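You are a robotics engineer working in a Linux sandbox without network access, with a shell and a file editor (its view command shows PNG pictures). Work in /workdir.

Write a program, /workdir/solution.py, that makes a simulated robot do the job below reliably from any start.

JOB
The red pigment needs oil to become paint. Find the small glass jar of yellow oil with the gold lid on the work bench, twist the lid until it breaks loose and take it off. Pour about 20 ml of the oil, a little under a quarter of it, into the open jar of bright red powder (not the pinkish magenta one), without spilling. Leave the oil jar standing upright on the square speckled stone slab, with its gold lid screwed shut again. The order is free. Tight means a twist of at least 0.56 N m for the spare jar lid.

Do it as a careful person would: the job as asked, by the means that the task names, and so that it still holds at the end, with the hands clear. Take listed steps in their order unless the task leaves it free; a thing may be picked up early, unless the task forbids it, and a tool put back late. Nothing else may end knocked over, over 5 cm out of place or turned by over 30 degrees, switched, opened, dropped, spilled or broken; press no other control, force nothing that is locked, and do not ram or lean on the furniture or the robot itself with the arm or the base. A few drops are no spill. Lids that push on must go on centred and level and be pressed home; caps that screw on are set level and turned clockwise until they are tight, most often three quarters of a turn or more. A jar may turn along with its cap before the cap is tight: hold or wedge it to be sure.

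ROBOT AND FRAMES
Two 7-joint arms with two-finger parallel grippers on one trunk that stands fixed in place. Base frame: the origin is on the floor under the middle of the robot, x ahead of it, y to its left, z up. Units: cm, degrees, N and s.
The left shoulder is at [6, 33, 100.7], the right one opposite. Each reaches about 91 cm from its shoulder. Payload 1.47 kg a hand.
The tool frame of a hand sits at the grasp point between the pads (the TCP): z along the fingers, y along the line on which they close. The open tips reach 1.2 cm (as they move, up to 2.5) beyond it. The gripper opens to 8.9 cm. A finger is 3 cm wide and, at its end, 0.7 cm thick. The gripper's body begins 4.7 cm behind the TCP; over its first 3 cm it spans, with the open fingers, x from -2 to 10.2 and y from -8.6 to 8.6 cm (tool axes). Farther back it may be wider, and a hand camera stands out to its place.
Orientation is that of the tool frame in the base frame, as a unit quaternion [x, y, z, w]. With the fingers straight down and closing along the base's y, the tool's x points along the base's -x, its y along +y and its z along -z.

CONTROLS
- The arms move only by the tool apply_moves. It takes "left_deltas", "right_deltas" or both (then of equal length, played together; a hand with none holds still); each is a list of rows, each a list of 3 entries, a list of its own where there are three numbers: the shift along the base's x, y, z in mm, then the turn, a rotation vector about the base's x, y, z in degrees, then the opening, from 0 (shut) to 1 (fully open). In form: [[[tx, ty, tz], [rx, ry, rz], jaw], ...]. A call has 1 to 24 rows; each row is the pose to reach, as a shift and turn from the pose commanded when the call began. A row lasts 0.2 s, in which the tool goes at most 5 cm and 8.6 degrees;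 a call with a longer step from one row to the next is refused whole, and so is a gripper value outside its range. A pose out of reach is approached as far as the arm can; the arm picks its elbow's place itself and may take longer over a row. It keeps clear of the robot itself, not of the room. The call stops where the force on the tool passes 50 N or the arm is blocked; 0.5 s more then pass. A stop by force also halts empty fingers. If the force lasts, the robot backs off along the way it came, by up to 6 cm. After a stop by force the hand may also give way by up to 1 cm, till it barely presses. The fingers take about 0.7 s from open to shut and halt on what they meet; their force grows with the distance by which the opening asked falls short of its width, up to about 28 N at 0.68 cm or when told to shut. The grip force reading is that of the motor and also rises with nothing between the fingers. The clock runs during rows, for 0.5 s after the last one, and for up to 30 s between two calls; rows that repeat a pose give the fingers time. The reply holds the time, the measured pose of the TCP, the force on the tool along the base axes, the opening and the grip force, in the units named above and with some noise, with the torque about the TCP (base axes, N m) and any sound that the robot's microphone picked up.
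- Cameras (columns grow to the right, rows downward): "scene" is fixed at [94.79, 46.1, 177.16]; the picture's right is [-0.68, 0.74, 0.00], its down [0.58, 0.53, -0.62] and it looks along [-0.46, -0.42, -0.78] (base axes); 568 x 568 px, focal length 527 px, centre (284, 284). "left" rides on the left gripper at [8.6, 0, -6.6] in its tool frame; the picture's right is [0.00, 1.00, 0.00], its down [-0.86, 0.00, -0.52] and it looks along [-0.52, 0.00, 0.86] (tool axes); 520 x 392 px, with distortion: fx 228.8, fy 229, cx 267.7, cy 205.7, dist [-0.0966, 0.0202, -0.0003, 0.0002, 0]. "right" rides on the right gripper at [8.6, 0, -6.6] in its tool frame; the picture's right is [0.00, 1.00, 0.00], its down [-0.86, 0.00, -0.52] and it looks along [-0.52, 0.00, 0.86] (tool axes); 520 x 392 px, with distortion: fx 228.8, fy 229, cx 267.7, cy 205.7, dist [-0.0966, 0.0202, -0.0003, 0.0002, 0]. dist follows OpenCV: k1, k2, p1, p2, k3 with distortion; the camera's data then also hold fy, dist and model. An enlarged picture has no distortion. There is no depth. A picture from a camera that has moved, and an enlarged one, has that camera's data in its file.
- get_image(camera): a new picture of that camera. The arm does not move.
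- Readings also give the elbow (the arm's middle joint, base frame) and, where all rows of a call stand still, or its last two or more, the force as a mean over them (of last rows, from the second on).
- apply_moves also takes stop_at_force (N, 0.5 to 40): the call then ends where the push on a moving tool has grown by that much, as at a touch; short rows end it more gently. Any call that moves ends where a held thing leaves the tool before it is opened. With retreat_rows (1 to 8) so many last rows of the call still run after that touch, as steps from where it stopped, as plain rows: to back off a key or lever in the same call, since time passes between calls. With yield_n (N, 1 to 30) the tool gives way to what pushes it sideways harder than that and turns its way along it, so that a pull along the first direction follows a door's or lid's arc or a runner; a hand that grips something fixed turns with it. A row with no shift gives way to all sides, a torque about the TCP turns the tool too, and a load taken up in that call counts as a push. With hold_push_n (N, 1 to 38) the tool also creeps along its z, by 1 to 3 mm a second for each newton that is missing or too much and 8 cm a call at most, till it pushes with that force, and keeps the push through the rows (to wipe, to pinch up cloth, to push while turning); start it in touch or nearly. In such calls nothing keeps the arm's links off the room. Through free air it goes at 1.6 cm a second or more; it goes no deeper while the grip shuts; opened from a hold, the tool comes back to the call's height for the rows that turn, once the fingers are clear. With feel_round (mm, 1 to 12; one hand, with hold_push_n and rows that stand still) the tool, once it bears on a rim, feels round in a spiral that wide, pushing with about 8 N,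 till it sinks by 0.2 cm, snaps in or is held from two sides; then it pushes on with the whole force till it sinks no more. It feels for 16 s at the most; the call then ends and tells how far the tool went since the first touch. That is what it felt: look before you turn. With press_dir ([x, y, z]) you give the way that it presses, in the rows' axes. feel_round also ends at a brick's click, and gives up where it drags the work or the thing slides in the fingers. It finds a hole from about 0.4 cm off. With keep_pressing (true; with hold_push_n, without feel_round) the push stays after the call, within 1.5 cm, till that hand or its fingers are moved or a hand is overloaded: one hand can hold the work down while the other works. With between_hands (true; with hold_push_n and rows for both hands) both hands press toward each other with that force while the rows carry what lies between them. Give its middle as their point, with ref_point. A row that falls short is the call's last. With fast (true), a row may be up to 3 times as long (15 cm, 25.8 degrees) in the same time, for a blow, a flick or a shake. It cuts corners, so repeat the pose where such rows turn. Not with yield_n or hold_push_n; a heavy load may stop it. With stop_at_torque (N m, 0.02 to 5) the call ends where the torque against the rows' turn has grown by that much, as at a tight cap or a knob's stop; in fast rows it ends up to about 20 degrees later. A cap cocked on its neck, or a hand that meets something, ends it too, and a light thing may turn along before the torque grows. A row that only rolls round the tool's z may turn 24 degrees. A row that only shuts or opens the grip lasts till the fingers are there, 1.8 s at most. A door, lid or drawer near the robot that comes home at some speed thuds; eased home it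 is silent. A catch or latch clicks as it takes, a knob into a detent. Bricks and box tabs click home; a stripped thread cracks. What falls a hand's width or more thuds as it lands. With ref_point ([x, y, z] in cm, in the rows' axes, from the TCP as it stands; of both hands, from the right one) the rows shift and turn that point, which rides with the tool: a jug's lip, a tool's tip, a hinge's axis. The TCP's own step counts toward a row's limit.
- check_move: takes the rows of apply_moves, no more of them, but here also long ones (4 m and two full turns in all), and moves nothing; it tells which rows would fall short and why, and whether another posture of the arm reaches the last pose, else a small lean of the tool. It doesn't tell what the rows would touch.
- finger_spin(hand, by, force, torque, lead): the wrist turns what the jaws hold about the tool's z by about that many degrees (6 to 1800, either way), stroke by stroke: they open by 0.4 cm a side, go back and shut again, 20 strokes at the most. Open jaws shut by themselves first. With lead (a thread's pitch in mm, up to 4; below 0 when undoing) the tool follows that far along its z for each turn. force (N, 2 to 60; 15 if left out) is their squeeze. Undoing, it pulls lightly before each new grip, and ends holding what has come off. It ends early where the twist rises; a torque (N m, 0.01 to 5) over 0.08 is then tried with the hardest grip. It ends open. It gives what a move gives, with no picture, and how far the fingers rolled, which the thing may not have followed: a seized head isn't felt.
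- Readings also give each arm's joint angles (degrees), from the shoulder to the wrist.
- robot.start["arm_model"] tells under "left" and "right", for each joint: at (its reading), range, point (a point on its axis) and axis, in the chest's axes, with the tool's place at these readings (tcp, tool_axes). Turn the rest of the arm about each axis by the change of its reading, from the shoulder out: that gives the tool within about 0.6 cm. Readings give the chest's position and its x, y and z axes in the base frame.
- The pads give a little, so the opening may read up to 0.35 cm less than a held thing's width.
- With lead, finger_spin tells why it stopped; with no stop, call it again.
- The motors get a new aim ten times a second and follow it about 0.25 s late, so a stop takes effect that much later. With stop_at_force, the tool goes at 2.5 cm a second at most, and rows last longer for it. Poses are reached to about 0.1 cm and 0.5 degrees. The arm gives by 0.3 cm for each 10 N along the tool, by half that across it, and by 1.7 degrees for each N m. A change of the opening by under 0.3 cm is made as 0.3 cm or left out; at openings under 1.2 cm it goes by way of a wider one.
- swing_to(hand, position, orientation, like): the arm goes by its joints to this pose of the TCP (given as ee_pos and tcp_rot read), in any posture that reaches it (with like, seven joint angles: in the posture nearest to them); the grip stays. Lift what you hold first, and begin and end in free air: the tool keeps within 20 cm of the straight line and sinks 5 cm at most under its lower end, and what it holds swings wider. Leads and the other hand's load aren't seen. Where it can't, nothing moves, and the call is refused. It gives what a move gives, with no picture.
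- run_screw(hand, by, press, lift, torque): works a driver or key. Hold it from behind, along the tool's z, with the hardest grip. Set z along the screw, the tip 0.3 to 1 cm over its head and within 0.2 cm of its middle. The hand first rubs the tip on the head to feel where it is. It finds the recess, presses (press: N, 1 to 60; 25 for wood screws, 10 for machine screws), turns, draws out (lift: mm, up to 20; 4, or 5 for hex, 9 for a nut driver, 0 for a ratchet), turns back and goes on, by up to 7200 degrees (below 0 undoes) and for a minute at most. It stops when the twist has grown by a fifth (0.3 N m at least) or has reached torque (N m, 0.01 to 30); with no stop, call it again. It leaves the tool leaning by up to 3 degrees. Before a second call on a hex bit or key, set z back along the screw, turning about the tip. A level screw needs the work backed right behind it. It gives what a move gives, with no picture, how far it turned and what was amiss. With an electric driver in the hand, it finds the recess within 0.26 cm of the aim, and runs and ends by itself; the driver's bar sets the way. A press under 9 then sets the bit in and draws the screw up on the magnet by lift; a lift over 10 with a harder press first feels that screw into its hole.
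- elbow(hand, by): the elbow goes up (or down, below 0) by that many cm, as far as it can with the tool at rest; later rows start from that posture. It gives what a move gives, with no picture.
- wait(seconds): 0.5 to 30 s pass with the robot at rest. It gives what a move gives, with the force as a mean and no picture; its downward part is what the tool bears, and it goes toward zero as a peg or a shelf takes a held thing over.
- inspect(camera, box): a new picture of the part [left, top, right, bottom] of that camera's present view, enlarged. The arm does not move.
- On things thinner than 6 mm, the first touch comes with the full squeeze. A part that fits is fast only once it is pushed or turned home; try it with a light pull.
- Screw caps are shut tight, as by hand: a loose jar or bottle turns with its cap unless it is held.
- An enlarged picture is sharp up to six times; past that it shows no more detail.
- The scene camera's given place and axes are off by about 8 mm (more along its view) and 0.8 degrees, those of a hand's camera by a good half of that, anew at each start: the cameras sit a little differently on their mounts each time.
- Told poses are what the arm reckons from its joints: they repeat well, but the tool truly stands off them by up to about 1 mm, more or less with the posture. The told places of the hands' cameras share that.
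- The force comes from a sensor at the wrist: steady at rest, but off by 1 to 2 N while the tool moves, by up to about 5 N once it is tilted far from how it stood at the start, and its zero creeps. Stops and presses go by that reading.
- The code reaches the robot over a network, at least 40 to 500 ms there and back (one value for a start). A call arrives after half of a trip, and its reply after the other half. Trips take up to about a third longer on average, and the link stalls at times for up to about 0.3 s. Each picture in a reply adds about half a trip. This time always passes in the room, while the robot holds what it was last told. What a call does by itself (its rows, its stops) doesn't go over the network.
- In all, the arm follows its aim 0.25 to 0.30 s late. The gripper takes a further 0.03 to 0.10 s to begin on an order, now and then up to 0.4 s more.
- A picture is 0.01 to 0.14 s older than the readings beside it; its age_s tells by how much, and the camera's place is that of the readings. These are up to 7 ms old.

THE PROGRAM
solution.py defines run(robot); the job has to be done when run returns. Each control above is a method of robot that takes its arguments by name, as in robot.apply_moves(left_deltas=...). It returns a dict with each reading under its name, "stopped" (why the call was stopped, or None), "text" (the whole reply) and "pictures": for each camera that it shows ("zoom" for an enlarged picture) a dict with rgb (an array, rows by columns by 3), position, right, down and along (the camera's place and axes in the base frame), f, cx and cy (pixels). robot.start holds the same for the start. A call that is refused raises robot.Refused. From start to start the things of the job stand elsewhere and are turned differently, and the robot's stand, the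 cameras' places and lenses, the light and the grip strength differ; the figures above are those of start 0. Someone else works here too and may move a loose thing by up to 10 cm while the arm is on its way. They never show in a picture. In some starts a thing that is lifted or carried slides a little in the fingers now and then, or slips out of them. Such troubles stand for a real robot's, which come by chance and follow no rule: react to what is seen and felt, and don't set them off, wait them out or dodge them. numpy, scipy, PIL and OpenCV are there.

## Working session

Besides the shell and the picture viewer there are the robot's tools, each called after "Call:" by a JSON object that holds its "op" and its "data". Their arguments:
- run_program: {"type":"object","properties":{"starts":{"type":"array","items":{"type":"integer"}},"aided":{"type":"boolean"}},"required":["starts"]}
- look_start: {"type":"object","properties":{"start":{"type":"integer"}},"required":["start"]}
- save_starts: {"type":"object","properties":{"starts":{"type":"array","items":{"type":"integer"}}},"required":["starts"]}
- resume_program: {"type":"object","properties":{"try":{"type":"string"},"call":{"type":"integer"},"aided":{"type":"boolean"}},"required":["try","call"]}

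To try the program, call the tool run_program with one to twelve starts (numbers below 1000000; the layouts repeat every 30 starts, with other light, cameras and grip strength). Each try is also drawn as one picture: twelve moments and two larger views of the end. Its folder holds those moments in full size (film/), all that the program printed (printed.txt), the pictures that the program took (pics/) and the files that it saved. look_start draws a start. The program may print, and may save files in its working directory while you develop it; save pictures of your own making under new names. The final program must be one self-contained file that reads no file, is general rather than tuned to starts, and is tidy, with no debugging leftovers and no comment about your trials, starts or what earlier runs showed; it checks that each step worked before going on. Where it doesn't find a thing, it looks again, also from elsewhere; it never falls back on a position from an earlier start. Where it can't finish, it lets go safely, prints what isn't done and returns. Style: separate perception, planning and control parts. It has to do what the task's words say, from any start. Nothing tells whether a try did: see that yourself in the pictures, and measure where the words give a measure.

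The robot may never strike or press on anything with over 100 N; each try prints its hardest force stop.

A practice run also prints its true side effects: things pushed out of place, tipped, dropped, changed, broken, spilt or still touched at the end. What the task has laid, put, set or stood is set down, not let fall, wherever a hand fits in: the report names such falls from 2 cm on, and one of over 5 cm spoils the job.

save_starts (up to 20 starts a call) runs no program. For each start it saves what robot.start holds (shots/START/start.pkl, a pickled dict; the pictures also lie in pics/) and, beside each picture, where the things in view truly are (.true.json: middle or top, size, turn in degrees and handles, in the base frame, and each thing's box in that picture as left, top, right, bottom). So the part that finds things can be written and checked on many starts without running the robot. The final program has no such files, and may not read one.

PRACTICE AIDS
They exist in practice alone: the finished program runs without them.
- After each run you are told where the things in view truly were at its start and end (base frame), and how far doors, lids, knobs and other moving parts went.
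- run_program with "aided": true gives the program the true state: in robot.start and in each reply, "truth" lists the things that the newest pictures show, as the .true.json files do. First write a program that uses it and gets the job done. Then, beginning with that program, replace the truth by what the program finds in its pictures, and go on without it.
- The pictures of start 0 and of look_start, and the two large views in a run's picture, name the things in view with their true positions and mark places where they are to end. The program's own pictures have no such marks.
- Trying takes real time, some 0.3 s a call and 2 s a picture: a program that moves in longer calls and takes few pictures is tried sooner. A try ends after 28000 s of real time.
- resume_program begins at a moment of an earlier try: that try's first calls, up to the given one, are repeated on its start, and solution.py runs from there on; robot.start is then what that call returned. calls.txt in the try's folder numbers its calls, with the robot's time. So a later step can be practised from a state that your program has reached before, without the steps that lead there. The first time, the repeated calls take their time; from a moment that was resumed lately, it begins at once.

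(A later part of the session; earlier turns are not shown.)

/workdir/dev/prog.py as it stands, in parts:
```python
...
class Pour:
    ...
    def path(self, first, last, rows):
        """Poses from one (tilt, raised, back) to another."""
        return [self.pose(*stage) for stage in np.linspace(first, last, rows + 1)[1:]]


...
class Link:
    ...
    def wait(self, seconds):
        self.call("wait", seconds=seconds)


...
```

```bash
cd /workdir; for n in 14 15 16 17; do echo "=== $n"; grep -n "SLIDE\|_seek\|_set_down\|left the tool" runs/016_start$n/log.txt | cut -c1-200; grep -B3 -A14 "Holder.pour_at" runs/016_start$n/log.txt | cut -c1-250 | head -40; done; grep -c SLIDE runs/016_*/log.txt
```

```text
=== 14
26:[26 t=35.6] Carrier._set_down
53:  SLIDE 71 112.3 left spare jar lid [ 0.   -0.03 -0.41] tilt 0 w 6.05 z [94.7, 95.7]
55:  SLIDE 74 118.5 left spare jar lid [ 0.01  0.04 -0.84] tilt 0 w 6.01 z [98.5, 99.5]
71:    STOP 100 apply_moves stopped in row 7 (right hand): the held thing left the tool; the commanded pose is now the measured one
73:Stopped: the right hand stopped short: stopped in row 7 (right hand): the held thing left the tool; the commanded pose is now the measured one.
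  [94] grip right 0 p [45.82 -0.78 90.65] w 6.6 g 27.9 F [0.3, -0.2, -0.6] T [0.04, -0.06, 0.04] J [  18    7    6  148  133   63 -162] lid [44.6, 17.8, 86.5] -60.0 0 jar [46.3 -0.1 90.3] 162.0
  [96] locate_jar rim in _close at [46.19 -0.04 94.6 ] err [-0.11  0.06 -0.  ] lean 0.0 sup 0.89 m [ 0.14  0.2   0.19  0.12 -0.05  0.48]
  [96] regrip -> 3.560000000000043
[97 t=147.8] Holder.pour_at 65.43698109777415 70.49428495231513
  [99] fit rim in _jar_is_firm at [46.18 -0.09 96.63] err [-0.04  0.16  0.03] lean 2.3 sup 0.85
    STOP 100 apply_moves stopped in row 7 (right hand): the held thing left the tool; the commanded pose is now the measured one
[100 t=153.7] Holder._stand_jar
Stopped: the right hand stopped short: stopped in row 7 (right hand): the held thing left the tool; the commanded pose is now the measured one.
[102 t=160.5] Holder.regrip
  MOVED 103 162.2 spare jar [40.5, 3.4, 89.4] [36.8, 4.0, 89.3]
  [103] grip right 1 p [45.75 -0.73 90.45] w 8.84 g 0.0 F [0.4, 0.1, -0.4] T [-0.01, -0.04, 0.03] J [  17    8    7  148  133   64 -163] lid [44.6, 17.8, 86.5] -60.0 0 jar [36.8  4.  89.3] -117.0
  [106] locate_jar None m [ 0.14  0.2   0.19  0.12 -0.05  0.48]
  [109] locate_jar None m [ 0.14  0.2   0.19  0.12 -0.05  0.48]
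  [112] locate_jar None m [ 0.14  0.2   0.19  0.12 -0.05  0.48]
  [115] locate_jar None m [ 0.14  0.2   0.19  0.12 -0.05  0.48]
  [118] locate_jar None m [ 0.14  0.2   0.19  0.12 -0.05  0.48]
  [123] grip right 0 p [45.87 -0.75 90.71] w 0.0 g 20.8 F [-0.1, -0.6, -0.8] T [0.06, -0.08, 0.0] J [  16    7    7  148  133   63 -162] lid [44.6, 17.8, 86.5] -60.0 0 jar [36.8  4.  89.3] -117.0
Stopped: the open jar could not be gripped again.
=== 15
23:[24 t=25.2] Carrier._set_down
46:  SLIDE 56 59.7 left spare jar [-0.68 -0.04  1.86] tilt 0 w 6.55 z [86.0, 94.6]
50:[58 t=61.2] Carrier._seek_even_ground [array([46.03, -0.09])] 87.8
51:[58 t=61.2] Carrier._set_down
94:    STOP 132 apply_moves stopped in row 5 (right hand): the held thing left the tool; the commanded pose is now the measured one
97:Stopped: the right hand stopped short: stopped in row 5 (right hand): the held thing left the tool; the commanded pose is now the measured one.
  [126] grip right 0 p [49.45 -2.57 90.71] w 6.68 g 27.6 F [0.8, -2.4, 2.2] T [-0.26, 0.14, 0.26] J [   9   11    9  143  127   64 -160] lid [52.1, 16.1, 86.5] -152.0 0 jar [49.8 -1.8 90.3] 79.0
  [128] locate_jar rim in _close at [49.83 -1.8  94.58] err [ 0.03 -0.   -0.02] lean 0.0 sup 0.89 m [-0.09 -0.17  0.71  0.44 -0.18  0.11]
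  [128] regrip -> 3.570000000000043
[129 t=151.7] Holder.pour_at 65.3621998792354 70.41406529933755
  [131] fit rim in _jar_is_firm at [49.82 -1.88 96.58] err [ 0.07  0.03 -0.02] lean 1.5 sup 0.81
    STOP 132 apply_moves stopped in row 5 (right hand): the held thing left the tool; the commanded pose is now the measured one
[132 t=155.2] Holder._stand_jar
    STOP 134 apply_moves stopped in row 15 (right hand): the force on the tool changed by as much as was asked; the commanded pose now lies on the row's li
Stopped: the right hand stopped short: stopped in row 5 (right hand): the held thing left the tool; the commanded pose is now the measured one.
[134 t=160.2] Holder.regrip
  MOVED 135 161.7 spare jar [43.6, -0.6, 89.3] [40.2, 1.9, 89.3]
  [135] grip right 1 p [49.49 -2.49 92.05] w 8.89 g 0.0 F [0.4, -2.2, 2.1] T [-0.23, 0.12, 0.19] J [  10    8   10  143  126   62 -158] lid [52.1, 16.1, 86.5] -152.0 0 jar [40.2  1.9 89.3] 58.0
  [138] locate_jar None m [-0.09 -0.17  0.71  0.44 -0.18  0.11]
  [141] locate_jar None m [-0.09 -0.17  0.71  0.44 -0.18  0.11]
  [144] locate_jar None m [-0.09 -0.17  0.71  0.44 -0.18  0.11]
  [147] locate_jar None m [-0.09 -0.17  0.71  0.44 -0.18  0.11]
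  [150] locate_jar None m [-0.09 -0.17  0.71  0.44 -0.18  0.11]
  [155] grip right 0 p [49.54 -2.52 90.72] w 0.0 g 22.5 F [0.6, -2.7, 2.2] T [-0.24, 0.15, 0.25] J [  10   11    9  143  127   63 -160] lid [52.1, 16.1, 86.5] -152.0 0 jar [40.2  1.9 89.3] 58.0
=== 16
20:[22 t=24.9] Carrier._set_down
63:    STOP 96 apply_moves stopped in row 6 (right hand): the held thing left the tool; the commanded pose is now the measured one
65:Stopped: the right hand stopped short: stopped in row 6 (right hand): the held thing left the tool; the commanded pose is now the measured one.
  [90] grip right 0 p [45.64 -0.58 90.63] w 6.51 g 27.9 F [-0.1, -0.3, -0.4] T [0.04, -0.02, 0.02] J [  19    6    7  150  142   62 -166] lid [47.9, 18.0, 86.5] -167.0 0 jar [46.  -0.1 90.3] 60.0
  [92] locate_jar rim in _close at [46.04  0.1  94.6 ] err [ 0.04  0.21 -0.  ] lean 0.0 sup 0.94 m [-0.07  0.08 -0.78 -0.44  0.39 -0.16]
  [92] regrip -> 3.560000000000043
[93 t=121.2] Holder.pour_at 65.43698109777415 70.49428495231513
  [95] fit rim in _jar_is_firm at [45.97 -0.02 96.57] err [ 0.07  0.24 -0.03] lean 2.5 sup 0.94
    STOP 96 apply_moves stopped in row 6 (right hand): the held thing left the tool; the commanded pose is now the measured one
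[96 t=125.4] Holder._stand_jar
Stopped: the right hand stopped short: stopped in row 6 (right hand): the held thing left the tool; the commanded pose is now the measured one.
[98 t=131.7] Holder.regrip
  [99] grip right 1 p [45.68 -0.6  90.42] w 8.88 g 0.1 F [-0.2, -0.2, -0.7] T [0.07, -0.04, -0.01] J [  18    6    8  150  142   62 -166] lid [47.9, 19.2, 86.5] -159.0 0 jar [47.7  7.7 89.4] -15.0
  [102] locate_jar None m [-0.07  0.08 -0.78 -0.44  0.39 -0.16]
  [105] locate_jar None m [-0.07  0.08 -0.78 -0.44  0.39 -0.16]
  [108] locate_jar None m [-0.07  0.08 -0.78 -0.44  0.39 -0.16]
  [111] locate_jar None m [-0.07  0.08 -0.78 -0.44  0.39 -0.16]
  [114] locate_jar None m [-0.07  0.08 -0.78 -0.44  0.39 -0.16]
  [120] grip right 0 p [45.65 -0.63 90.7 ] w 0.0 g 22.3 F [0.0, -0.3, -0.6] T [0.07, -0.04, 0.0] J [  18    6    9  150  142   61 -165] lid [47.9, 19.2, 86.5] -159.0 0 jar [47.7  7.7 89.4] -15.0
Stopped: the open jar could not be gripped again.
[120 t=149.0] Job.let_go
=== 17
26:[26 t=32.3] Carrier._set_down
69:    STOP 101 apply_moves stopped in row 5 (right hand): the held thing left the tool; the commanded pose is now the measured one
71:Stopped: the right hand stopped short: stopped in row 5 (right hand): the held thing left the tool; the commanded pose is now the measured one.
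  [95] grip right 0 p [45.76 -0.81 90.64] w 6.64 g 28.3 F [0.3, 0.0, -0.2] T [0.03, 0.01, 0.04] J [  20    7    4  148  133   64 -162] lid [52.0, 16.9, 86.5] 162.0 0 jar [46.1  0.  90.3] 48.0
  [97] locate_jar rim in _close at [46.11 -0.04 94.59] err [ 0.01 -0.04 -0.01] lean 0.0 sup 0.83 m [ 0.06  0.23  0.13 -0.1   0.35 -0.15]
  [97] regrip -> 3.575000000000043
[98 t=137.0] Holder.pour_at 65.32480926996602 70.37395547284875
  [100] fit rim in _jar_is_firm at [46.13  0.02 96.61] err [ 0.03 -0.02  0.01] lean 0.6 sup 0.87
    STOP 101 apply_moves stopped in row 5 (right hand): the held thing left the tool; the commanded pose is now the measured one
[101 t=142.0] Holder._stand_jar
Stopped: the right hand stopped short: stopped in row 5 (right hand): the held thing left the tool; the commanded pose is now the measured one.
[103 t=148.6] Holder.regrip
  MOVED 104 150.2 spare jar [40.8, 3.6, 89.4] [36.7, 4.3, 89.4]
  [104] grip right 1 p [45.77 -0.74 90.4 ] w 8.88 g 0.1 F [0.4, -0.1, -0.3] T [0.04, 0.0, 0.06] J [  19    8    4  148  133   64 -163] lid [52.0, 16.9, 86.5] 162.0 0 jar [36.7  4.3 89.4] 53.0
  [107] locate_jar None m [ 0.06  0.23  0.13 -0.1   0.35 -0.15]
  [110] locate_jar None m [ 0.06  0.23  0.13 -0.1   0.35 -0.15]
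  [113] locate_jar None m [ 0.06  0.23  0.13 -0.1   0.35 -0.15]
  [116] locate_jar None m [ 0.06  0.23  0.13 -0.1   0.35 -0.15]
  [119] locate_jar None m [ 0.06  0.23  0.13 -0.1   0.35 -0.15]
  [123] grip right 0 p [45.73 -0.78 90.71] w 0.0 g 22.9 F [0.4, 0.1, -0.3] T [0.03, 0.0, 0.04] J [  19    7    5  148  133   64 -162] lid [52.0, 16.9, 86.5] 162.0 0 jar [36.7  4.3 89.4] 53.0
Stopped: the open jar could not be gripped again.
runs/016_start0/log.txt:0
runs/016_start1/log.txt:2
runs/016_start10/log.txt:0
runs/016_start12/log.txt:0
runs/016_start14/log.txt:2
runs/016_start15/log.txt:1
runs/016_start16/log.txt:0
runs/016_start17/log.txt:0
runs/016_start3/log.txt:0
runs/016_start5/log.txt:2
runs/016_start6/log.txt:0
runs/016_start8/log.txt:0
```

View /workdir/runs/016_start14/film.png

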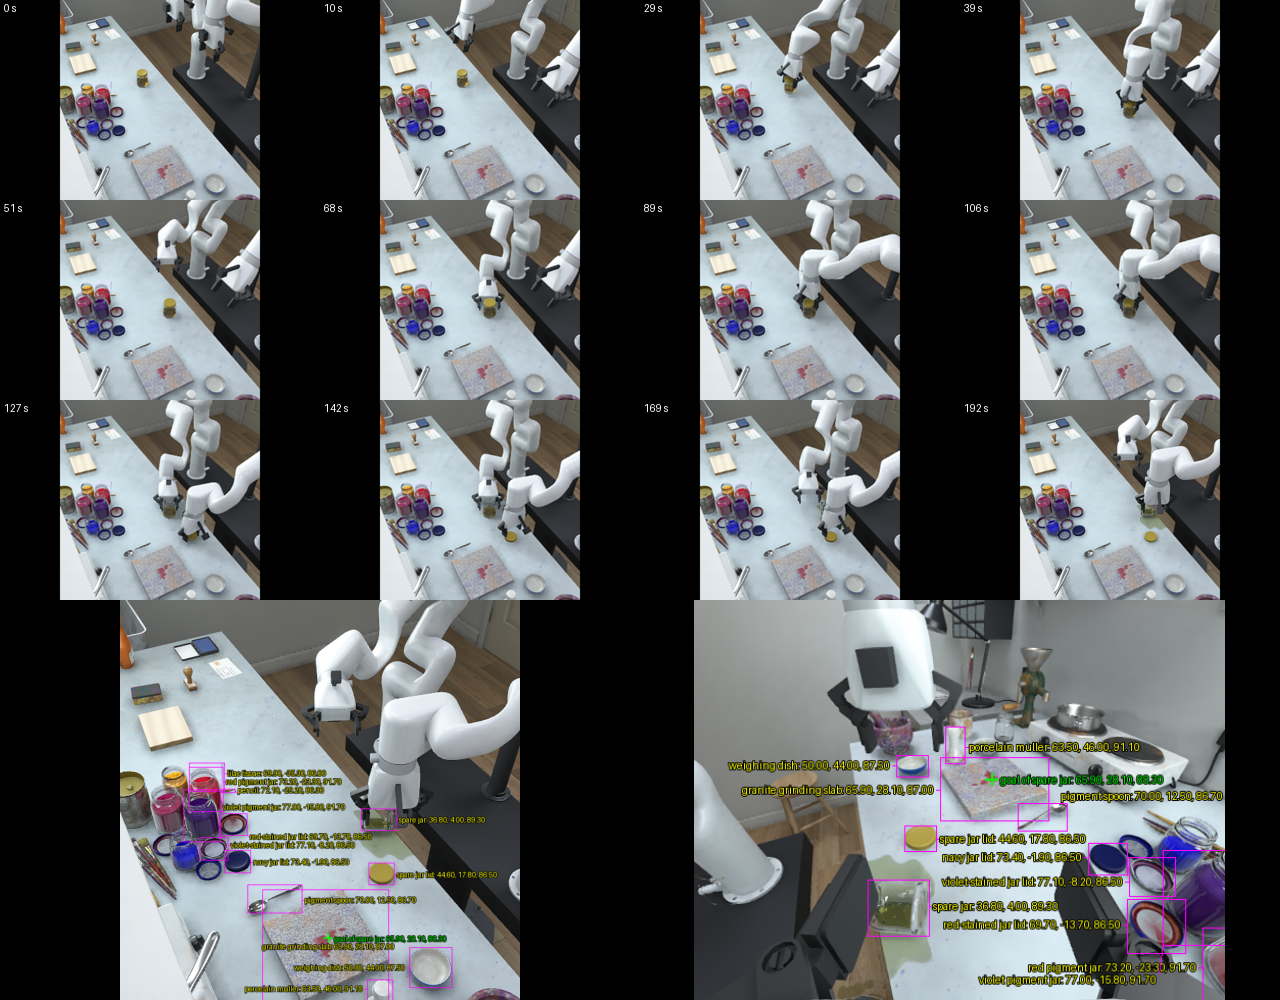

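```bash
cd /workdir; sed -n 90,100p runs/016_start16/calls.txt; grep -n "SLIDE" runs/016_start{1,5}/log.txt; cat > solution.py <<'E'
import sys; sys.path.insert(0,'/workdir/dev')
import numpy as np
def show(r,tag):
    T={t['name']:t for t in r.get('truth') or []}; j=T.get('spare jar')
    print(tag,r['time_s'],r['right_ee_pos'],'w',r['right_grip_width'],'g',r['right_grasp_force'],'F',r['right_force'],j and (j['centre'],j['tilt'],j['foot_top_z']),r.get('stopped'))
def run(robot):
    show(robot.start,'start')
    r=robot.apply_moves(right_deltas=[[[0,0,21.9*k],[0,0,0],0] for k in range(1,8)]); show(r,'lift')
    for c in ('right','scene'): robot.get_image(camera=c)
    for k in range(3): show(robot.wait(seconds=.5),'wait')
E
```

```text
90 121.2 s apply_moves
91 121.4 s get_image
92 121.7 s inspect
93 122.0 s get_image
94 123.5 s apply_moves
95 123.6 s get_image
96 125.4 s apply_moves
97 127.0 s apply_moves
98 131.7 s apply_moves
99 133.2 s apply_moves
100 134.1 s apply_moves
runs/016_start1/log.txt:97:  SLIDE 142 170.7 right spare jar [-0.38  0.07 -0.22] tilt 61 w 6.54 z [96.5, 108.4]
runs/016_start1/log.txt:102:  SLIDE 152 190.6 right spare jar [-0.29  0.02 -0.  ] tilt 4 w 6.54 z [104.2, 113.4]
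runs/016_start5/log.txt:14:  SLIDE 19 22.4 right spare jar [-0.56  0.11  1.95] tilt 0 w 6.39 z [86.0, 94.6]
runs/016_start5/log.txt:88:  SLIDE 131 167.0 right spare jar [-0.25 -0.   -0.05] tilt 2 w 6.53 z [90.1, 99.0]
```

Call:
{"op": "resume_program", "data": {"try": "016_start16", "call": 95, "aided": true}}

```text
start 16: the program ran to its end; ended at 130 s after 6 calls; force stops 0; side effects: spilled 6 ml or g; something was spilt; picture: runs/017_start16/film.png
truly, at the start (base frame, cm): spare jar middle [41.0, -6.9, 90.3], turned 57.0 degrees; red pigment jar middle [68.2, -18.3, 91.7], turned -90.0 degrees; granite grinding slab middle [66.5, 33.5, 87.0], turned -87.0 degrees; spare jar lid middle [41.0, -6.9, 94.3], turned 57.0 degrees
truly, at the end (base frame, cm): spare jar middle [47.1, 2.1, 90.3], turned 56.0 degrees; red pigment jar middle [68.2, -18.3, 91.7], turned -90.0 degrees; granite grinding slab middle [66.5, 33.5, 87.0], turned -87.0 degrees; spare jar lid middle [47.9, 18.0, 86.5], turned -167.0 degrees; pigment spoon middle [65.0, 17.5, 86.7], turned 5.0 degrees; navy jar lid middle [68.4, 3.1, 86.5], turned -90.0 degrees; red-stained jar lid middle [64.7, -8.8, 86.5], turned 90.0 degrees; weighing dish middle [45.0, 49.0, 87.5], turned -90.0 degrees; violet pigment jar middle [72.0, -10.8, 91.7], turned -90.0 degrees; blue-stained jar lid middle [75.5, 2.4, 86.5], turned 90.0 degrees; violet-stained jar lid middle [72.1, -3.2, 86.5], turned 90.0 degrees; porcelain muller middle [58.5, 51.0, 91.1], turned -90.0 degrees; blue pigment jar middle [79.2, -2.8, 90.3], turned -90.0 degrees; right hot plate heat dial middle [84.9, 22.5, 90.3], turned to 210.0 degrees (shut 210.0, open 0.0); pencil middle [67.1, -24.2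, 86.3], turned 157.0 degrees; typed paper slip middle [78.0, -9.1, 86.0], its own corners [[78.4, -7.4, 86.0], [77.1, -10.5, 86.0], [77.6, -10.7, 86.0], [78.9, -7.6, 86.0]], 100% lying open
truly, parts that move: right hot plate heat dial turns from 210 (shut) to 0 (open) degrees: 210 at the start, 210 to 210 on the way, 210 at the end
start 123.6 [45.66, -0.61, 92.62] w 6.51 g 28.0 F [-0.1, -0.5, -3.1] ([46.0, -0.1, 92.3], 0, [88.0, 96.6]) None
lift 125.4 [45.67, -0.61, 104.95] w 1.03 g 3.5 F [0.2, -0.5, -0.3] ([47.1, 2.1, 90.3], 0, [86.0, 94.6]) stopped in row 6 (right hand): the held thing left the tool; the commanded pose is now the measured one
wait 127.1 [45.63, -0.63, 104.92] w 0.0 g 20.6 F [0.1, -0.4, -0.6] ([47.1, 2.1, 90.3], 0, [86.0, 94.6]) None
wait 128.3 [45.63, -0.63, 104.93] w 0.0 g 21.0 F [0.1, -0.5, -0.7] ([47.1, 2.1, 90.3], 0, [86.0, 94.6]) None
wait 129.4 [45.63, -0.63, 104.93] w 0.0 g 20.1 F [0.1, -0.3, -0.8] ([47.1, 2.1, 90.3], 0, [86.0, 94.6]) None
```

```bash
cd /workdir; cat > solution.py <<'E'
import sys; sys.path.insert(0,'/workdir/dev')
import numpy as np
def show(r,tag):
    T={t['name']:t for t in r.get('truth') or []}; j=T.get('spare jar')
    print(tag,r['time_s'],r['right_ee_pos'],'w',r['right_grip_width'],'g',r['right_grasp_force'],'F',r['right_force'],j and (j['centre'],j['tilt'],j['foot_top_z']),r.get('stopped'))
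def run(robot):
    show(robot.start,'start')
    for k in range(14):
        r=robot.apply_moves(right_deltas=[[[0,0,7],[0,0,0],0]]); show(r,'lift')
        if r['right_grip_width']<6.2: break
    for c in ('right','scene'): robot.get_image(camera=c)
    for k in range(2): show(robot.wait(seconds=.5),'wait')
E
```

```text
(no output)
```

Call:
{"op": "resume_program", "data": {"try": "016_start16", "call": 95, "aided": true}}

```text
start 16: the program ran to its end; ended at 133 s after 11 calls; force stops 0; side effects: none; picture: runs/018_start16/film.png
truly, at the start (base frame, cm): spare jar middle [41.0, -6.9, 90.3], turned 57.0 degrees; red pigment jar middle [68.2, -18.3, 91.7], turned -90.0 degrees; granite grinding slab middle [66.5, 33.5, 87.0], turned -87.0 degrees; spare jar lid middle [41.0, -6.9, 94.3], turned 57.0 degrees
truly, at the end (base frame, cm): spare jar middle [47.0, 1.6, 90.3], turned 58.0 degrees; red pigment jar middle [68.2, -18.3, 91.7], turned -90.0 degrees; granite grinding slab middle [66.5, 33.5, 87.0], turned -87.0 degrees; spare jar lid middle [47.9, 18.0, 86.5], turned -167.0 degrees; pigment spoon middle [65.0, 17.5, 86.7], turned 5.0 degrees; red-stained jar lid middle [64.7, -8.8, 86.5], turned 90.0 degrees; navy jar lid middle [68.4, 3.1, 86.5], turned -90.0 degrees; violet-stained jar lid middle [72.1, -3.2, 86.5], turned 90.0 degrees; violet pigment jar middle [72.0, -10.8, 91.7], turned -90.0 degrees; weighing dish middle [45.0, 49.0, 87.5], turned -90.0 degrees; blue-stained jar lid middle [75.5, 2.4, 86.5], turned 90.0 degrees; pencil middle [67.1, -24.2, 86.3], turned 157.0 degrees; blue pigment jar middle [79.2, -2.8, 90.3], turned -90.0 degrees; porcelain muller middle [58.5, 51.0, 91.1], turned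 -90.0 degrees; typed paper slip middle [78.0, -9.1, 86.0], its own corners [[78.4, -7.4, 86.0], [77.1, -10.5, 86.0], [77.6, -10.7, 86.0], [78.9, -7.6, 86.0]], 100% lying open; ochre pigment jar middle [74.3, -22.8, 91.8], turned -90.0 degrees
start 123.6 [45.65, -0.6, 92.61] w 6.51 g 28.0 F [-0.1, -0.5, -3.1] ([46.0, -0.1, 92.3], 0, [88.0, 96.6]) None
lift 124.6 [45.68, -0.61, 93.36] w 6.51 g 27.9 F [-0.1, -0.5, -3.1] ([46.1, -0.1, 93.0], 0, [88.7, 97.3]) None
lift 125.6 [45.7, -0.6, 94.08] w 6.51 g 27.6 F [0.2, -0.3, -3.0] ([46.1, -0.1, 93.8], 0, [89.5, 98.1]) None
lift 126.5 [45.71, -0.62, 94.75] w 6.51 g 28.0 F [0.1, -0.6, -3.1] ([46.1, -0.1, 94.4], 0, [90.1, 98.7]) None
lift 127.4 [45.58, -0.58, 95.42] w 6.51 g 28.3 F [0.1, -0.4, -3.0] ([46.0, -0.1, 95.1], 0, [90.8, 99.4]) None
lift 128.3 [45.6, -0.61, 96.15] w 6.51 g 27.7 F [-0.1, -0.4, -3.1] ([46.0, -0.1, 95.8], 0, [91.5, 100.1]) None
lift 129.2 [45.66, -0.64, 97.03] w 6.6 g 0.2 F [-0.1, -0.6, -0.7] ([46.8, 1.1, 90.8], 4, [86.1, 95.4]) None
lift 129.8 [45.66, -0.59, 97.01] w 0.0 g 19.7 F [-0.1, -0.6, -0.7] ([47.0, 1.6, 90.3], 0, [86.0, 94.6]) stopped in row 1 (right hand): the held thing left the tool; the commanded pose is now the measured one
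wait 131.5 [45.67, -0.6, 96.99] w 0.0 g 20.7 F [-0.1, -0.6, -0.8] ([47.0, 1.6, 90.3], 0, [86.0, 94.6]) None
wait 132.7 [45.67, -0.6, 96.99] w 0.0 g 20.2 F [0.0, -0.5, -0.7] ([47.0, 1.6, 90.3], 0, [86.0, 94.6]) None
```

```bash
cd /workdir; sed -n 44,60p runs/016_start14/log.txt | cut -c1-250; echo; grep -n -A12 "Capper._lay_lid_down" runs/016_start5/log.txt | head -8 | cut -c1-250; tail -22 runs/016_start5/log.txt | cut -c1-250; echo; tail -22 runs/016_start12/log.txt | cut -c1-250
```

```text
  [55] locate_jar lid in _survey at [46.22 -0.11 94.26] err [ 0.02 -0.01 -0.04] lean 0.0 sup 1.00 m [ 0.1  -0.22  0.2   0.57  0.09  0.04]
[55 t=83.7] Capper._unscrew
  [56] grip left 0.84 p [46.23 -0.03 99.3 ] w 7.48 g 0.1 F [0.0, 0.3, 0.2] T [-0.05, 0.01, 0.0] J [ 28   9  12 102  -2  69  61] lid [46.2, -0.1, 94.3] 162.0 0 jar [46.2 -0.1 90.3] 162.0
  [62] grip left 0 p [46.22 -0.1  95.78] w 6.2 g 28.4 F [0.3, 0.1, 0.3] T [-0.03, 0.01, -0.01] J [ 33  10   7 106  -1  64  61] lid [46.2, -0.1, 94.3] 162.0 0 jar [46.2 -0.1 90.3] 162.0
  [63] fit lid in _lid_in_hand at [46.13 -0.15 94.18] err [-0.07 -0.05 -0.12] lean 0.2 sup 0.94
[63 t=94.3] Capper._turn 65.0
  [65] grip left 0.84 p [46.19 -0.12 95.99] w 7.48 g 0.0 F [0.0, 0.0, 0.0] T [-0.01, 0.01, -0.01] J [ 37  10   3 106   0  64 125] lid [46.2, -0.1, 94.5] -133.0 0 jar [46.2 -0.1 90.3] 163.0
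  [70] grip left 0 p [46.22 -0.11 95.99] w 6.07 g 28.1 F [0.3, -0.1, -0.1] T [-0.01, 0.01, -0.01] J [ 32  10   8 106  -2  64  61] lid [46.2, -0.1, 94.5] -133.0 0 jar [46.2 -0.1 90.3] 163.0
[70 t=108.5] Capper._turn 65.0
  SLIDE 71 112.3 left spare jar lid [ 0.   -0.03 -0.41] tilt 0 w 6.05 z [94.7, 95.7]
[72 t=115.3] Capper._lay_lid_down
  SLIDE 74 118.5 left spare jar lid [ 0.01  0.04 -0.84] tilt 0 w 6.01 z [98.5, 99.5]
    STOP 76 apply_moves stopped in row 19 (left hand): the force on the tool changed by as much as was asked; the commanded pose now lies on the row's lin
  [77] grip left 0.84 p [44.59 17.85 88.16] w 7.44 g 0.0 F [0.2, 0.2, 0.3] T [-0.03, 0.04, 0.0] J [ 25  -4  -4 136   0  48 117] lid [44.6, 17.8, 86.5] -60.0 0 jar [46.2 -0.1 90.3] 163.0
  [78] _lay_lid_down -> True
[78 t=129.8] Holder.regrip
  [79] grip right 1 p [45.73 -0.85 90.75] w 8.89 g 0.0 F [0.2, -0.1, -0.7] T [0.04, -0.06, 0.02] J [  17    7    6  148  132   64 -162] lid [44.6, 17.8, 86.5] -60.0 0 jar [46.2 -0.1 90.3] 163.0

62:[83 t=102.3] Capper._lay_lid_down
63-    STOP 87 apply_moves stopped in row 20 (left hand): the force on the tool changed by as much as was asked; the commanded pose now lies on the row's lin
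64-  [88] grip left 0.84 p [37.29 15.62 87.97] w 7.4 g 0.0 F [-2.8, -1.9, -0.8] T [-0.04, 0.06, -0.06] J [ 29 -14   0 147   0  47 148] lid [37.4, 15.6, 86.5] -56.0 0 jar [46.2  0.  90.3] 141.0
65-  [89] _lay_lid_down -> True
66-[89 t=116.1] Holder.regrip
67-  [90] grip right 1 p [45.76 -0.8  90.76] w 8.87 g 0.1 F [0.7, 0.2, -1.6] T [0.21, -0.08, 0.1] J [  20    7    3  148  133   64 -162] lid [37.4, 15.6, 86.5] -56.0 0 jar [46.2  0.  90.3] 141.0
68-  [93] locate_jar rim in regrip at [46.16  0.   94.58] err [-0.04  0.01 -0.02] lean 0.0 sup 0.92 m [ 0.01  0.2   0.41  0.08  0.95 -0.05]
69-  [96] locate_jar rim in regrip at [46.15 -0.   94.6 ] err [-0.05 -0.   -0.  ] lean 0.0 sup 0.96 m [ 0.02  0.19  0.41  0.04  0.94 -0.02]
  [139] locate_jar rim in regrip at [46.22  0.07 94.6 ] err [-0.08 -0.03  0.  ] lean 0.0 sup 0.96 m [ 0.02  0.16  0.39 -0.12  0.91  0.06]
  level 2.8400000000000585
  [142] locate_jar rim in regrip at [46.2   0.05 94.63] err [-0.1  -0.05  0.03] lean 0.0 sup 0.93 m [ 0.03  0.17  0.41 -0.12  0.92  0.06]
  level 2.8800000000000576
  [148] grip right 0 p [45.79 -0.71 90.66] w 6.53 g 28.2 F [0.7, -0.1, -1.4] T [0.19, -0.07, 0.14] J [  21    7    2  148  133   64 -162] lid [37.4, 15.6, 86.5] -56.0 0 jar [46.3  0.1 90.3] 142.0
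  [150] locate_jar rim in _close at [46.18  0.08 94.6 ] err [-0.12 -0.02 -0.  ] lean 0.0 sup 0.92 m [ 0.01  0.17  0.4  -0.18  0.9   0.08]
  [150] regrip -> 2.860000000000058
Poured 20.4 ml of oil so far.
[150 t=184.1] Capper.screw_on
[150 t=184.1] Capper._pick_up_lid
  [151] fit lid in _see_lid_lying at [37.47 15.59 86.44] err [ 0.07 -0.01 -0.06] lean 0.0 sup 0.95
    STOP 153 apply_moves stopped in row 9 (left hand): the force on the tool changed by as much as was asked; the commanded pose now lies on the row's line
Stopped: something is in the way of the fingers at the lid.
[153 t=187.8] Job.let_go
[153 t=187.8] Carrier.let_go
[153 t=187.8] Carrier.let_go
[153 t=187.8] Capper.let_go
  [154] grip left 1 p [37.38 15.59 88.87] w 8.81 g 0.1 F [-1.7, -1.5, -1.4] T [-0.03, 0.08, -0.05] J [ 28 -15   0 146   0  49 148] lid [37.4, 15.6, 86.5] -56.0 0 jar [46.2  0.1 90.3] 142.0
[156 t=192.9] Holder.let_go
  [157] grip right 1 p [45.79 -0.72 90.66] w 8.87 g 0.0 F [0.9, 0.0, -1.4] T [0.19, -0.06, 0.15] J [  21    7    2  148  133   64 -162] lid [37.4, 15.6, 86.5] -56.0 0 jar [46.2  0.1 90.3] 142.0
Not done: screw the lid shut; stand the jar on the slab.
END calls 159 sim 197.2 real 897 pics 57 {'get_image': 86, 'swing_to': 31, 'apply_moves': 616, 'inspect': 18, 'check_move': 0, 'wait': 138}

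  [173] fit lid in _slid at [53.75  5.36 95.77] err [-0.15 -0.04 -0.43] lean 2.9 sup 0.42
  [176] fit lid in _slid at [61.64 10.56 97.52] err [ 0.04 -0.14 -0.08] lean 2.4 sup 0.61
  [176] fit lid in _slid at [61.64 10.57 97.52] err [ 0.04 -0.13 -0.08] lean 2.6 sup 0.61
  [176] fit lid in _slid at [61.53 10.58 97.33] err [-0.07 -0.12 -0.27] lean 1.2 sup 0.43
  [179] fit lid in _slid at [69.29 15.83 97.59] err [-0.01 -0.07 -0.11] lean 2.4 sup 0.62
  [179] fit lid in _slid at [69.29 15.83 97.59] err [-0.01 -0.07 -0.11] lean 2.1 sup 0.59
  [179] fit lid in _slid at [68.9  15.78 97.11] err [-0.4  -0.12 -0.59] lean 3.3 sup 0.36
  [182] fit lid in _slid at [77.02 21.19 97.51] err [ 0.02 -0.11 -0.09] lean 2.4 sup 0.63
  [182] fit lid in _slid at [77.02 21.19 97.51] err [ 0.02 -0.11 -0.09] lean 2.5 sup 0.63
  [182] fit lid in _slid at [76.41 21.08 96.65] err [-0.59 -0.22 -0.95] lean 5.1 sup 0.27
[183 t=240.0] Carrier._set_down
    STOP 184 apply_moves stopped in row 8 (left hand): the force on the tool changed by as much as was asked; the commanded pose now lies on the row's line
  [185] grip left 1 p [77.02 21.16 94.05] w 8.88 g 0.0 F [0.0, -0.2, -0.3] T [0.04, -0.01, -0.01] J [ 16  42 -10  67   8  57  -4] lid [77.1, 21.2, 96.3] -66.0 0 jar [77.1 21.2 92.3] -112.0
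     187 apply_moves ['left hand out of reach, approached as far as the arm can: row 2 (row 2: the arm is stretched; short by 1.7 cm and 0.0 degrees)']
Stopped: the left hand stopped short: the pose is out of reach.
[187 t=246.8] Job.let_go
[187 t=246.8] Carrier.let_go
[187 t=246.8] Carrier.let_go
[187 t=246.8] Capper.let_go
[187 t=246.8] Holder.let_go
Not done: stand the jar on the slab.
END calls 187 sim 246.8 real 1034 pics 66 {'get_image': 117, 'swing_to': 37, 'apply_moves': 699, 'inspect': 19, 'check_move': 2, 'wait': 152}
```

```bash
cd /workdir; for n in 0 1 3 5 6 8 10 12; do echo "== $n"; grep "fit red\|wait 6\|regrip ->\|Station\|_seek\|feel\|went since\|lid_on_neck\|_lid_in_hand\|_turn -\|short\|reach" runs/016_start$n/log.txt | cut -c1-150; done
```

```text
== 0
[32 t=35.3] Holder.take_hold Station(place=array([46.1, -0. ]), azimuth=65)
  [62] fit lid in _lid_in_hand at [46.12  0.   94.26] err [ 0.02  0.   -0.04] lean 1.4 sup 0.90
  [95] regrip -> 3.565000000000043
  [104] fit red in _see_red_jar at [ 56.67 -27.53  85.29] err [ 0.27  0.57 -0.71] lean 0.0 sup 0.90
  [106] fit red in _see_red_jar at [ 57.51 -27.11  85.75] err [ 1.11  0.99 -0.25] lean 0.0 sup 0.32
  [113] wait 6 tilt 70.58 J [  2   5 -26 133  85  94 -67]
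  [138] regrip -> 2.9450000000000562
  [146] fit lid in _lid_in_hand at [46.37  0.07 97.47] err [ 0.07 -0.03 -0.13] lean 0.6 sup 0.83
[150 t=204.0] Capper._turn -75.0
[157 t=216.8] Capper._turn -75.0
  [158] _turn -> stopped in row 9 (left hand): the torque grew by the amount asked; the commanded pose is now the measured one
  [162] fit lid in lid_on_neck at [46.34  0.   94.3 ] err [-0.06 -0.1   0.  ] lean 0.8 sup 0.85
== 1
[30 t=31.8] Holder.take_hold Station(place=array([46.15,  1.88]), azimuth=65)
[65 t=70.2] Holder.take_hold Station(place=array([42.08,  3.9 ]), azimuth=70)
  [96] fit lid in _lid_in_hand at [42.1   3.99 94.23] err [ 0.    0.09 -0.07] lean 0.2 sup 0.96
  [125] regrip -> 3.565000000000043
  [134] fit red in _see_red_jar at [ 46.75 -24.75  85.84] err [ 0.15  0.25 -0.16] lean 0.0 sup 0.85
  [136] fit red in _see_red_jar at [ 46.77 -22.64  84.95] err [ 0.17  2.36 -1.05] lean 0.0 sup 0.46
  [138] fit red in _see_red_jar at [ 46.7  -24.66  85.74] err [ 0.1   0.34 -0.26] lean 0.0 sup 0.93
  [140] fit red in _see_red_jar at [ 46.84 -22.69  84.99] err [ 0.24  2.31 -1.01] lean 0.0 sup 0.46
  [148] wait 6 tilt 70.75 J [  5 -12 -32 148  74  92 -68]
  [173] regrip -> 2.9400000000000563
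  [181] fit lid in _lid_in_hand at [42.16  3.93 97.54] err [-0.04  0.03 -0.16] lean 0.4 sup 0.91
[185 t=228.4] Capper._turn -75.0
[190 t=239.1] Capper._turn -75.0
  [191] _turn -> stopped in row 9 (left hand): the torque grew by the amount asked; the commanded pose is now the measured one
  [195] fit lid in lid_on_neck at [42.22  3.97 94.26] err [ 0.02 -0.03 -0.04] lean 0.3 sup 0.94
== 3
[34 t=45.0] Holder.take_hold Station(place=array([46.16, -0.1 ]), azimuth=65)
  [63] fit lid in _lid_in_hand at [46.13 -0.11 94.22] err [-0.07 -0.11 -0.08] lean 0.3 sup 0.93
  [95] regrip -> 3.565000000000043
     100 check_move ['right hand would fall short: row 1, 2, 3, 4 (row 1: the arm is stretched; short by 1.1 cm and 0.0 degrees; no clear posture reac
  [105] fit red in _see_red_jar at [ 85.15 -39.71  85.11] err [ 0.35  0.79 -0.89] lean 0.0 sup 0.98
  [107] fit red in _see_red_jar at [ 85.55 -38.61  85.02] err [ 0.75  1.89 -0.98] lean 0.0 sup 0.43
  [115] wait 6 tilt 70.55 J [-15  49 -10  68 100  83 -46]
  [139] regrip -> 2.9200000000000568
  [147] fit lid in _lid_in_hand at [46.42 -0.13 97.48] err [ 0.12 -0.13 -0.22] lean 0.3 sup 0.92
[151 t=240.9] Capper._turn -75.0
[156 t=252.7] Capper._turn -75.0
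  [157] _turn -> stopped in row 5 (left hand): the torque grew by the amount asked; the commanded pose is now the measured one
  [161] fit lid in lid_on_neck at [46.25 -0.09 94.3 ] err [-0.05 -0.09 -0.  ] lean 0.8 sup 0.87
== 5
[20 t=22.4] Carrier._seek_even_ground [array([51.5 , -8.14])] 87.8
[47 t=46.8] Holder.take_hold Station(place=array([46.1 , -0.01]), azimuth=65)
  [74] fit lid in _lid_in_hand at [46.15 -0.04 94.24] err [-0.05 -0.04 -0.06] lean 0.4 sup 0.92
  [107] regrip -> 3.5450000000000434
  [116] fit red in _see_red_jar at [ 73.49 -22.81  85.4 ] err [ 0.29  0.49 -0.6 ] lean 0.0 sup 0.80
  [118] fit red in _see_red_jar at [ 74.58 -22.21  85.83] err [ 1.38  1.09 -0.17] lean 0.0 sup 0.32
  [125] wait 6 tilt 70.84 J [  0  29 -14 100  96  89 -57]
  [150] regrip -> 2.860000000000058
== 6
[32 t=31.7] Holder.take_hold Station(place=array([45.98, -0.08]), azimuth=55)
  [61] fit lid in _lid_in_hand at [45.93  0.05 94.24] err [-0.07  0.05 -0.06] lean 0.3 sup 0.95
  [91] regrip -> 3.5450000000000434
  [100] fit red in _see_red_jar at [ 68.43 -17.84  85.61] err [ 0.23  0.46 -0.39] lean 0.0 sup 0.88
  [102] fit red in _see_red_jar at [ 68.42 -17.67  85.21] err [ 0.22  0.63 -0.79] lean 0.0 sup 0.90
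  [104] fit red in _see_red_jar at [ 69.07 -16.52  85.19] err [ 0.87  1.78 -0.81] lean 0.0 sup 0.43
  [111] wait 6 tilt 70.76 J [ 30  15 -35 122 111  77 -64]
  [134] regrip -> 2.8450000000000584
  [144] fit lid in _lid_in_hand at [46.04  0.14 97.58] err [-0.06  0.04 -0.12] lean 1.3 sup 0.81
[147 t=183.6] Capper._turn -75.0
[154 t=196.0] Capper._turn -75.0
  [155] _turn -> stopped in row 8 (left hand): the torque grew by the amount asked; the commanded pose is now the measured one
  [159] fit lid in lid_on_neck at [46.11  0.05 94.26] err [-0.09 -0.05 -0.04] lean 0.4 sup 1.00
== 8
[30 t=33.0] Holder.take_hold Station(place=array([45.99, -0.05]), azimuth=65)
  [57] fit lid in _lid_in_hand at [45.93  0.03 94.28] err [ 0.03  0.03 -0.02] lean 0.2 sup 0.81
  [87] regrip -> 3.570000000000043
  [96] fit red in _see_red_jar at [ 57.45 -33.32  85.33] err [ 0.05  0.78 -0.67] lean 0.0 sup 0.82
  [98] fit red in _see_red_jar at [ 57.47 -33.45  85.27] err [ 0.07  0.65 -0.73] lean 0.0 sup 0.91
  [100] fit red in _see_red_jar at [ 57.79 -32.01  84.96] err [ 0.39  2.09 -1.04] lean 0.0 sup 0.47
  [107] wait 6 tilt 70.33 J [ -5  11 -28 125  81 102 -67]
  [130] regrip -> 2.910000000000057
  [140] fit lid in _lid_in_hand at [46.06 -0.09 97.54] err [ 0.06  0.01 -0.16] lean 0.5 sup 0.67
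[144 t=198.9] Capper._turn -75.0
[151 t=211.4] Capper._turn -75.0
  [152] _turn -> stopped in row 6 (left hand): the torque grew by the amount asked; the commanded pose is now the measured one
  [156] fit lid in lid_on_neck at [46.07 -0.09 94.3 ] err [ 0.07 -0.09 -0.  ] lean 0.6 sup 0.91
== 10
[4 t=5.9] Holder.take_hold Station(place=array([44.56,  5.07]), azimuth=65)
[40 t=52.5] Holder.take_hold Station(place=array([52.06,  5.95]), azimuth=65)
[48 t=56.2] Holder.take_hold Station(place=array([52.03,  5.48]), azimuth=70)
  [79] fit lid in _lid_in_hand at [52.27  5.94 94.2 ] err [-0.03  0.04 -0.1 ] lean 0.9 sup 0.92
  [111] regrip -> 3.525000000000044
  [120] fit red in _see_red_jar at [ 52.38 -38.17  85.26] err [ 0.18  0.73 -0.74] lean 0.0 sup 0.98
  [122] fit red in _see_red_jar at [ 53.77 -38.    85.87] err [ 1.57  0.9  -0.13] lean 0.0 sup 0.30
  [129] wait 6 tilt 70.88 J [  0  16 -44 122  73 117 -70]
  [154] regrip -> 2.825000000000059
  [162] fit lid in _lid_in_hand at [52.39  5.88 97.57] err [-0.11 -0.02 -0.13] lean 0.0 sup 0.91
[165 t=245.7] Capper._turn -75.0
[172 t=259.5] Capper._turn -75.0
  [173] _turn -> stopped in row 5 (left hand): the torque grew by the amount asked; the commanded pose is now the measured one
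  [177] fit lid in lid_on_neck at [52.46  5.87 94.26] err [-0.04 -0.03 -0.04] lean 0.8 sup 0.78
== 12
[30 t=31.1] Holder.take_hold Station(place=array([46.14, -0.01]), azimuth=55)
  [59] fit lid in _lid_in_hand at [46.05  0.01 94.23] err [-0.05  0.01 -0.07] lean 0.2 sup 0.90
  [91] regrip -> 3.560000000000043
  [100] fit red in _see_red_jar at [ 50.39 -33.39  84.95] err [ 0.29  0.91 -1.05] lean 0.0 sup 0.91
  [102] fit red in _see_red_jar at [ 50.22 -34.19  85.13] err [ 0.12  0.11 -0.87] lean 0.0 sup 0.34
  [108] wait 6 tilt 70.45 J [ 32 -20 -64 147  73  77 -65]
  [133] regrip -> 2.905000000000057
  [141] fit lid in _lid_in_hand at [46.23  0.05 97.56] err [ 0.03 -0.05 -0.14] lean 1.0 sup 0.78
[143 t=184.4] Capper._turn -75.0
[148 t=195.0] Capper._turn -75.0
  [149] _turn -> stopped in row 8 (left hand): the torque grew by the amount asked; the commanded pose is now the measured one
  [153] fit lid in lid_on_neck at [46.18  0.14 94.27] err [-0.02 -0.06 -0.03] lean 0.2 sup 0.93
     187 apply_moves ['left hand out of reach, approached as far as the arm can: row 2 (row 2: the arm is stretched; short by 1.7 cm and 0.0 degrees)'
Stopped: the left hand stopped short: the pose is out of reach.
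```

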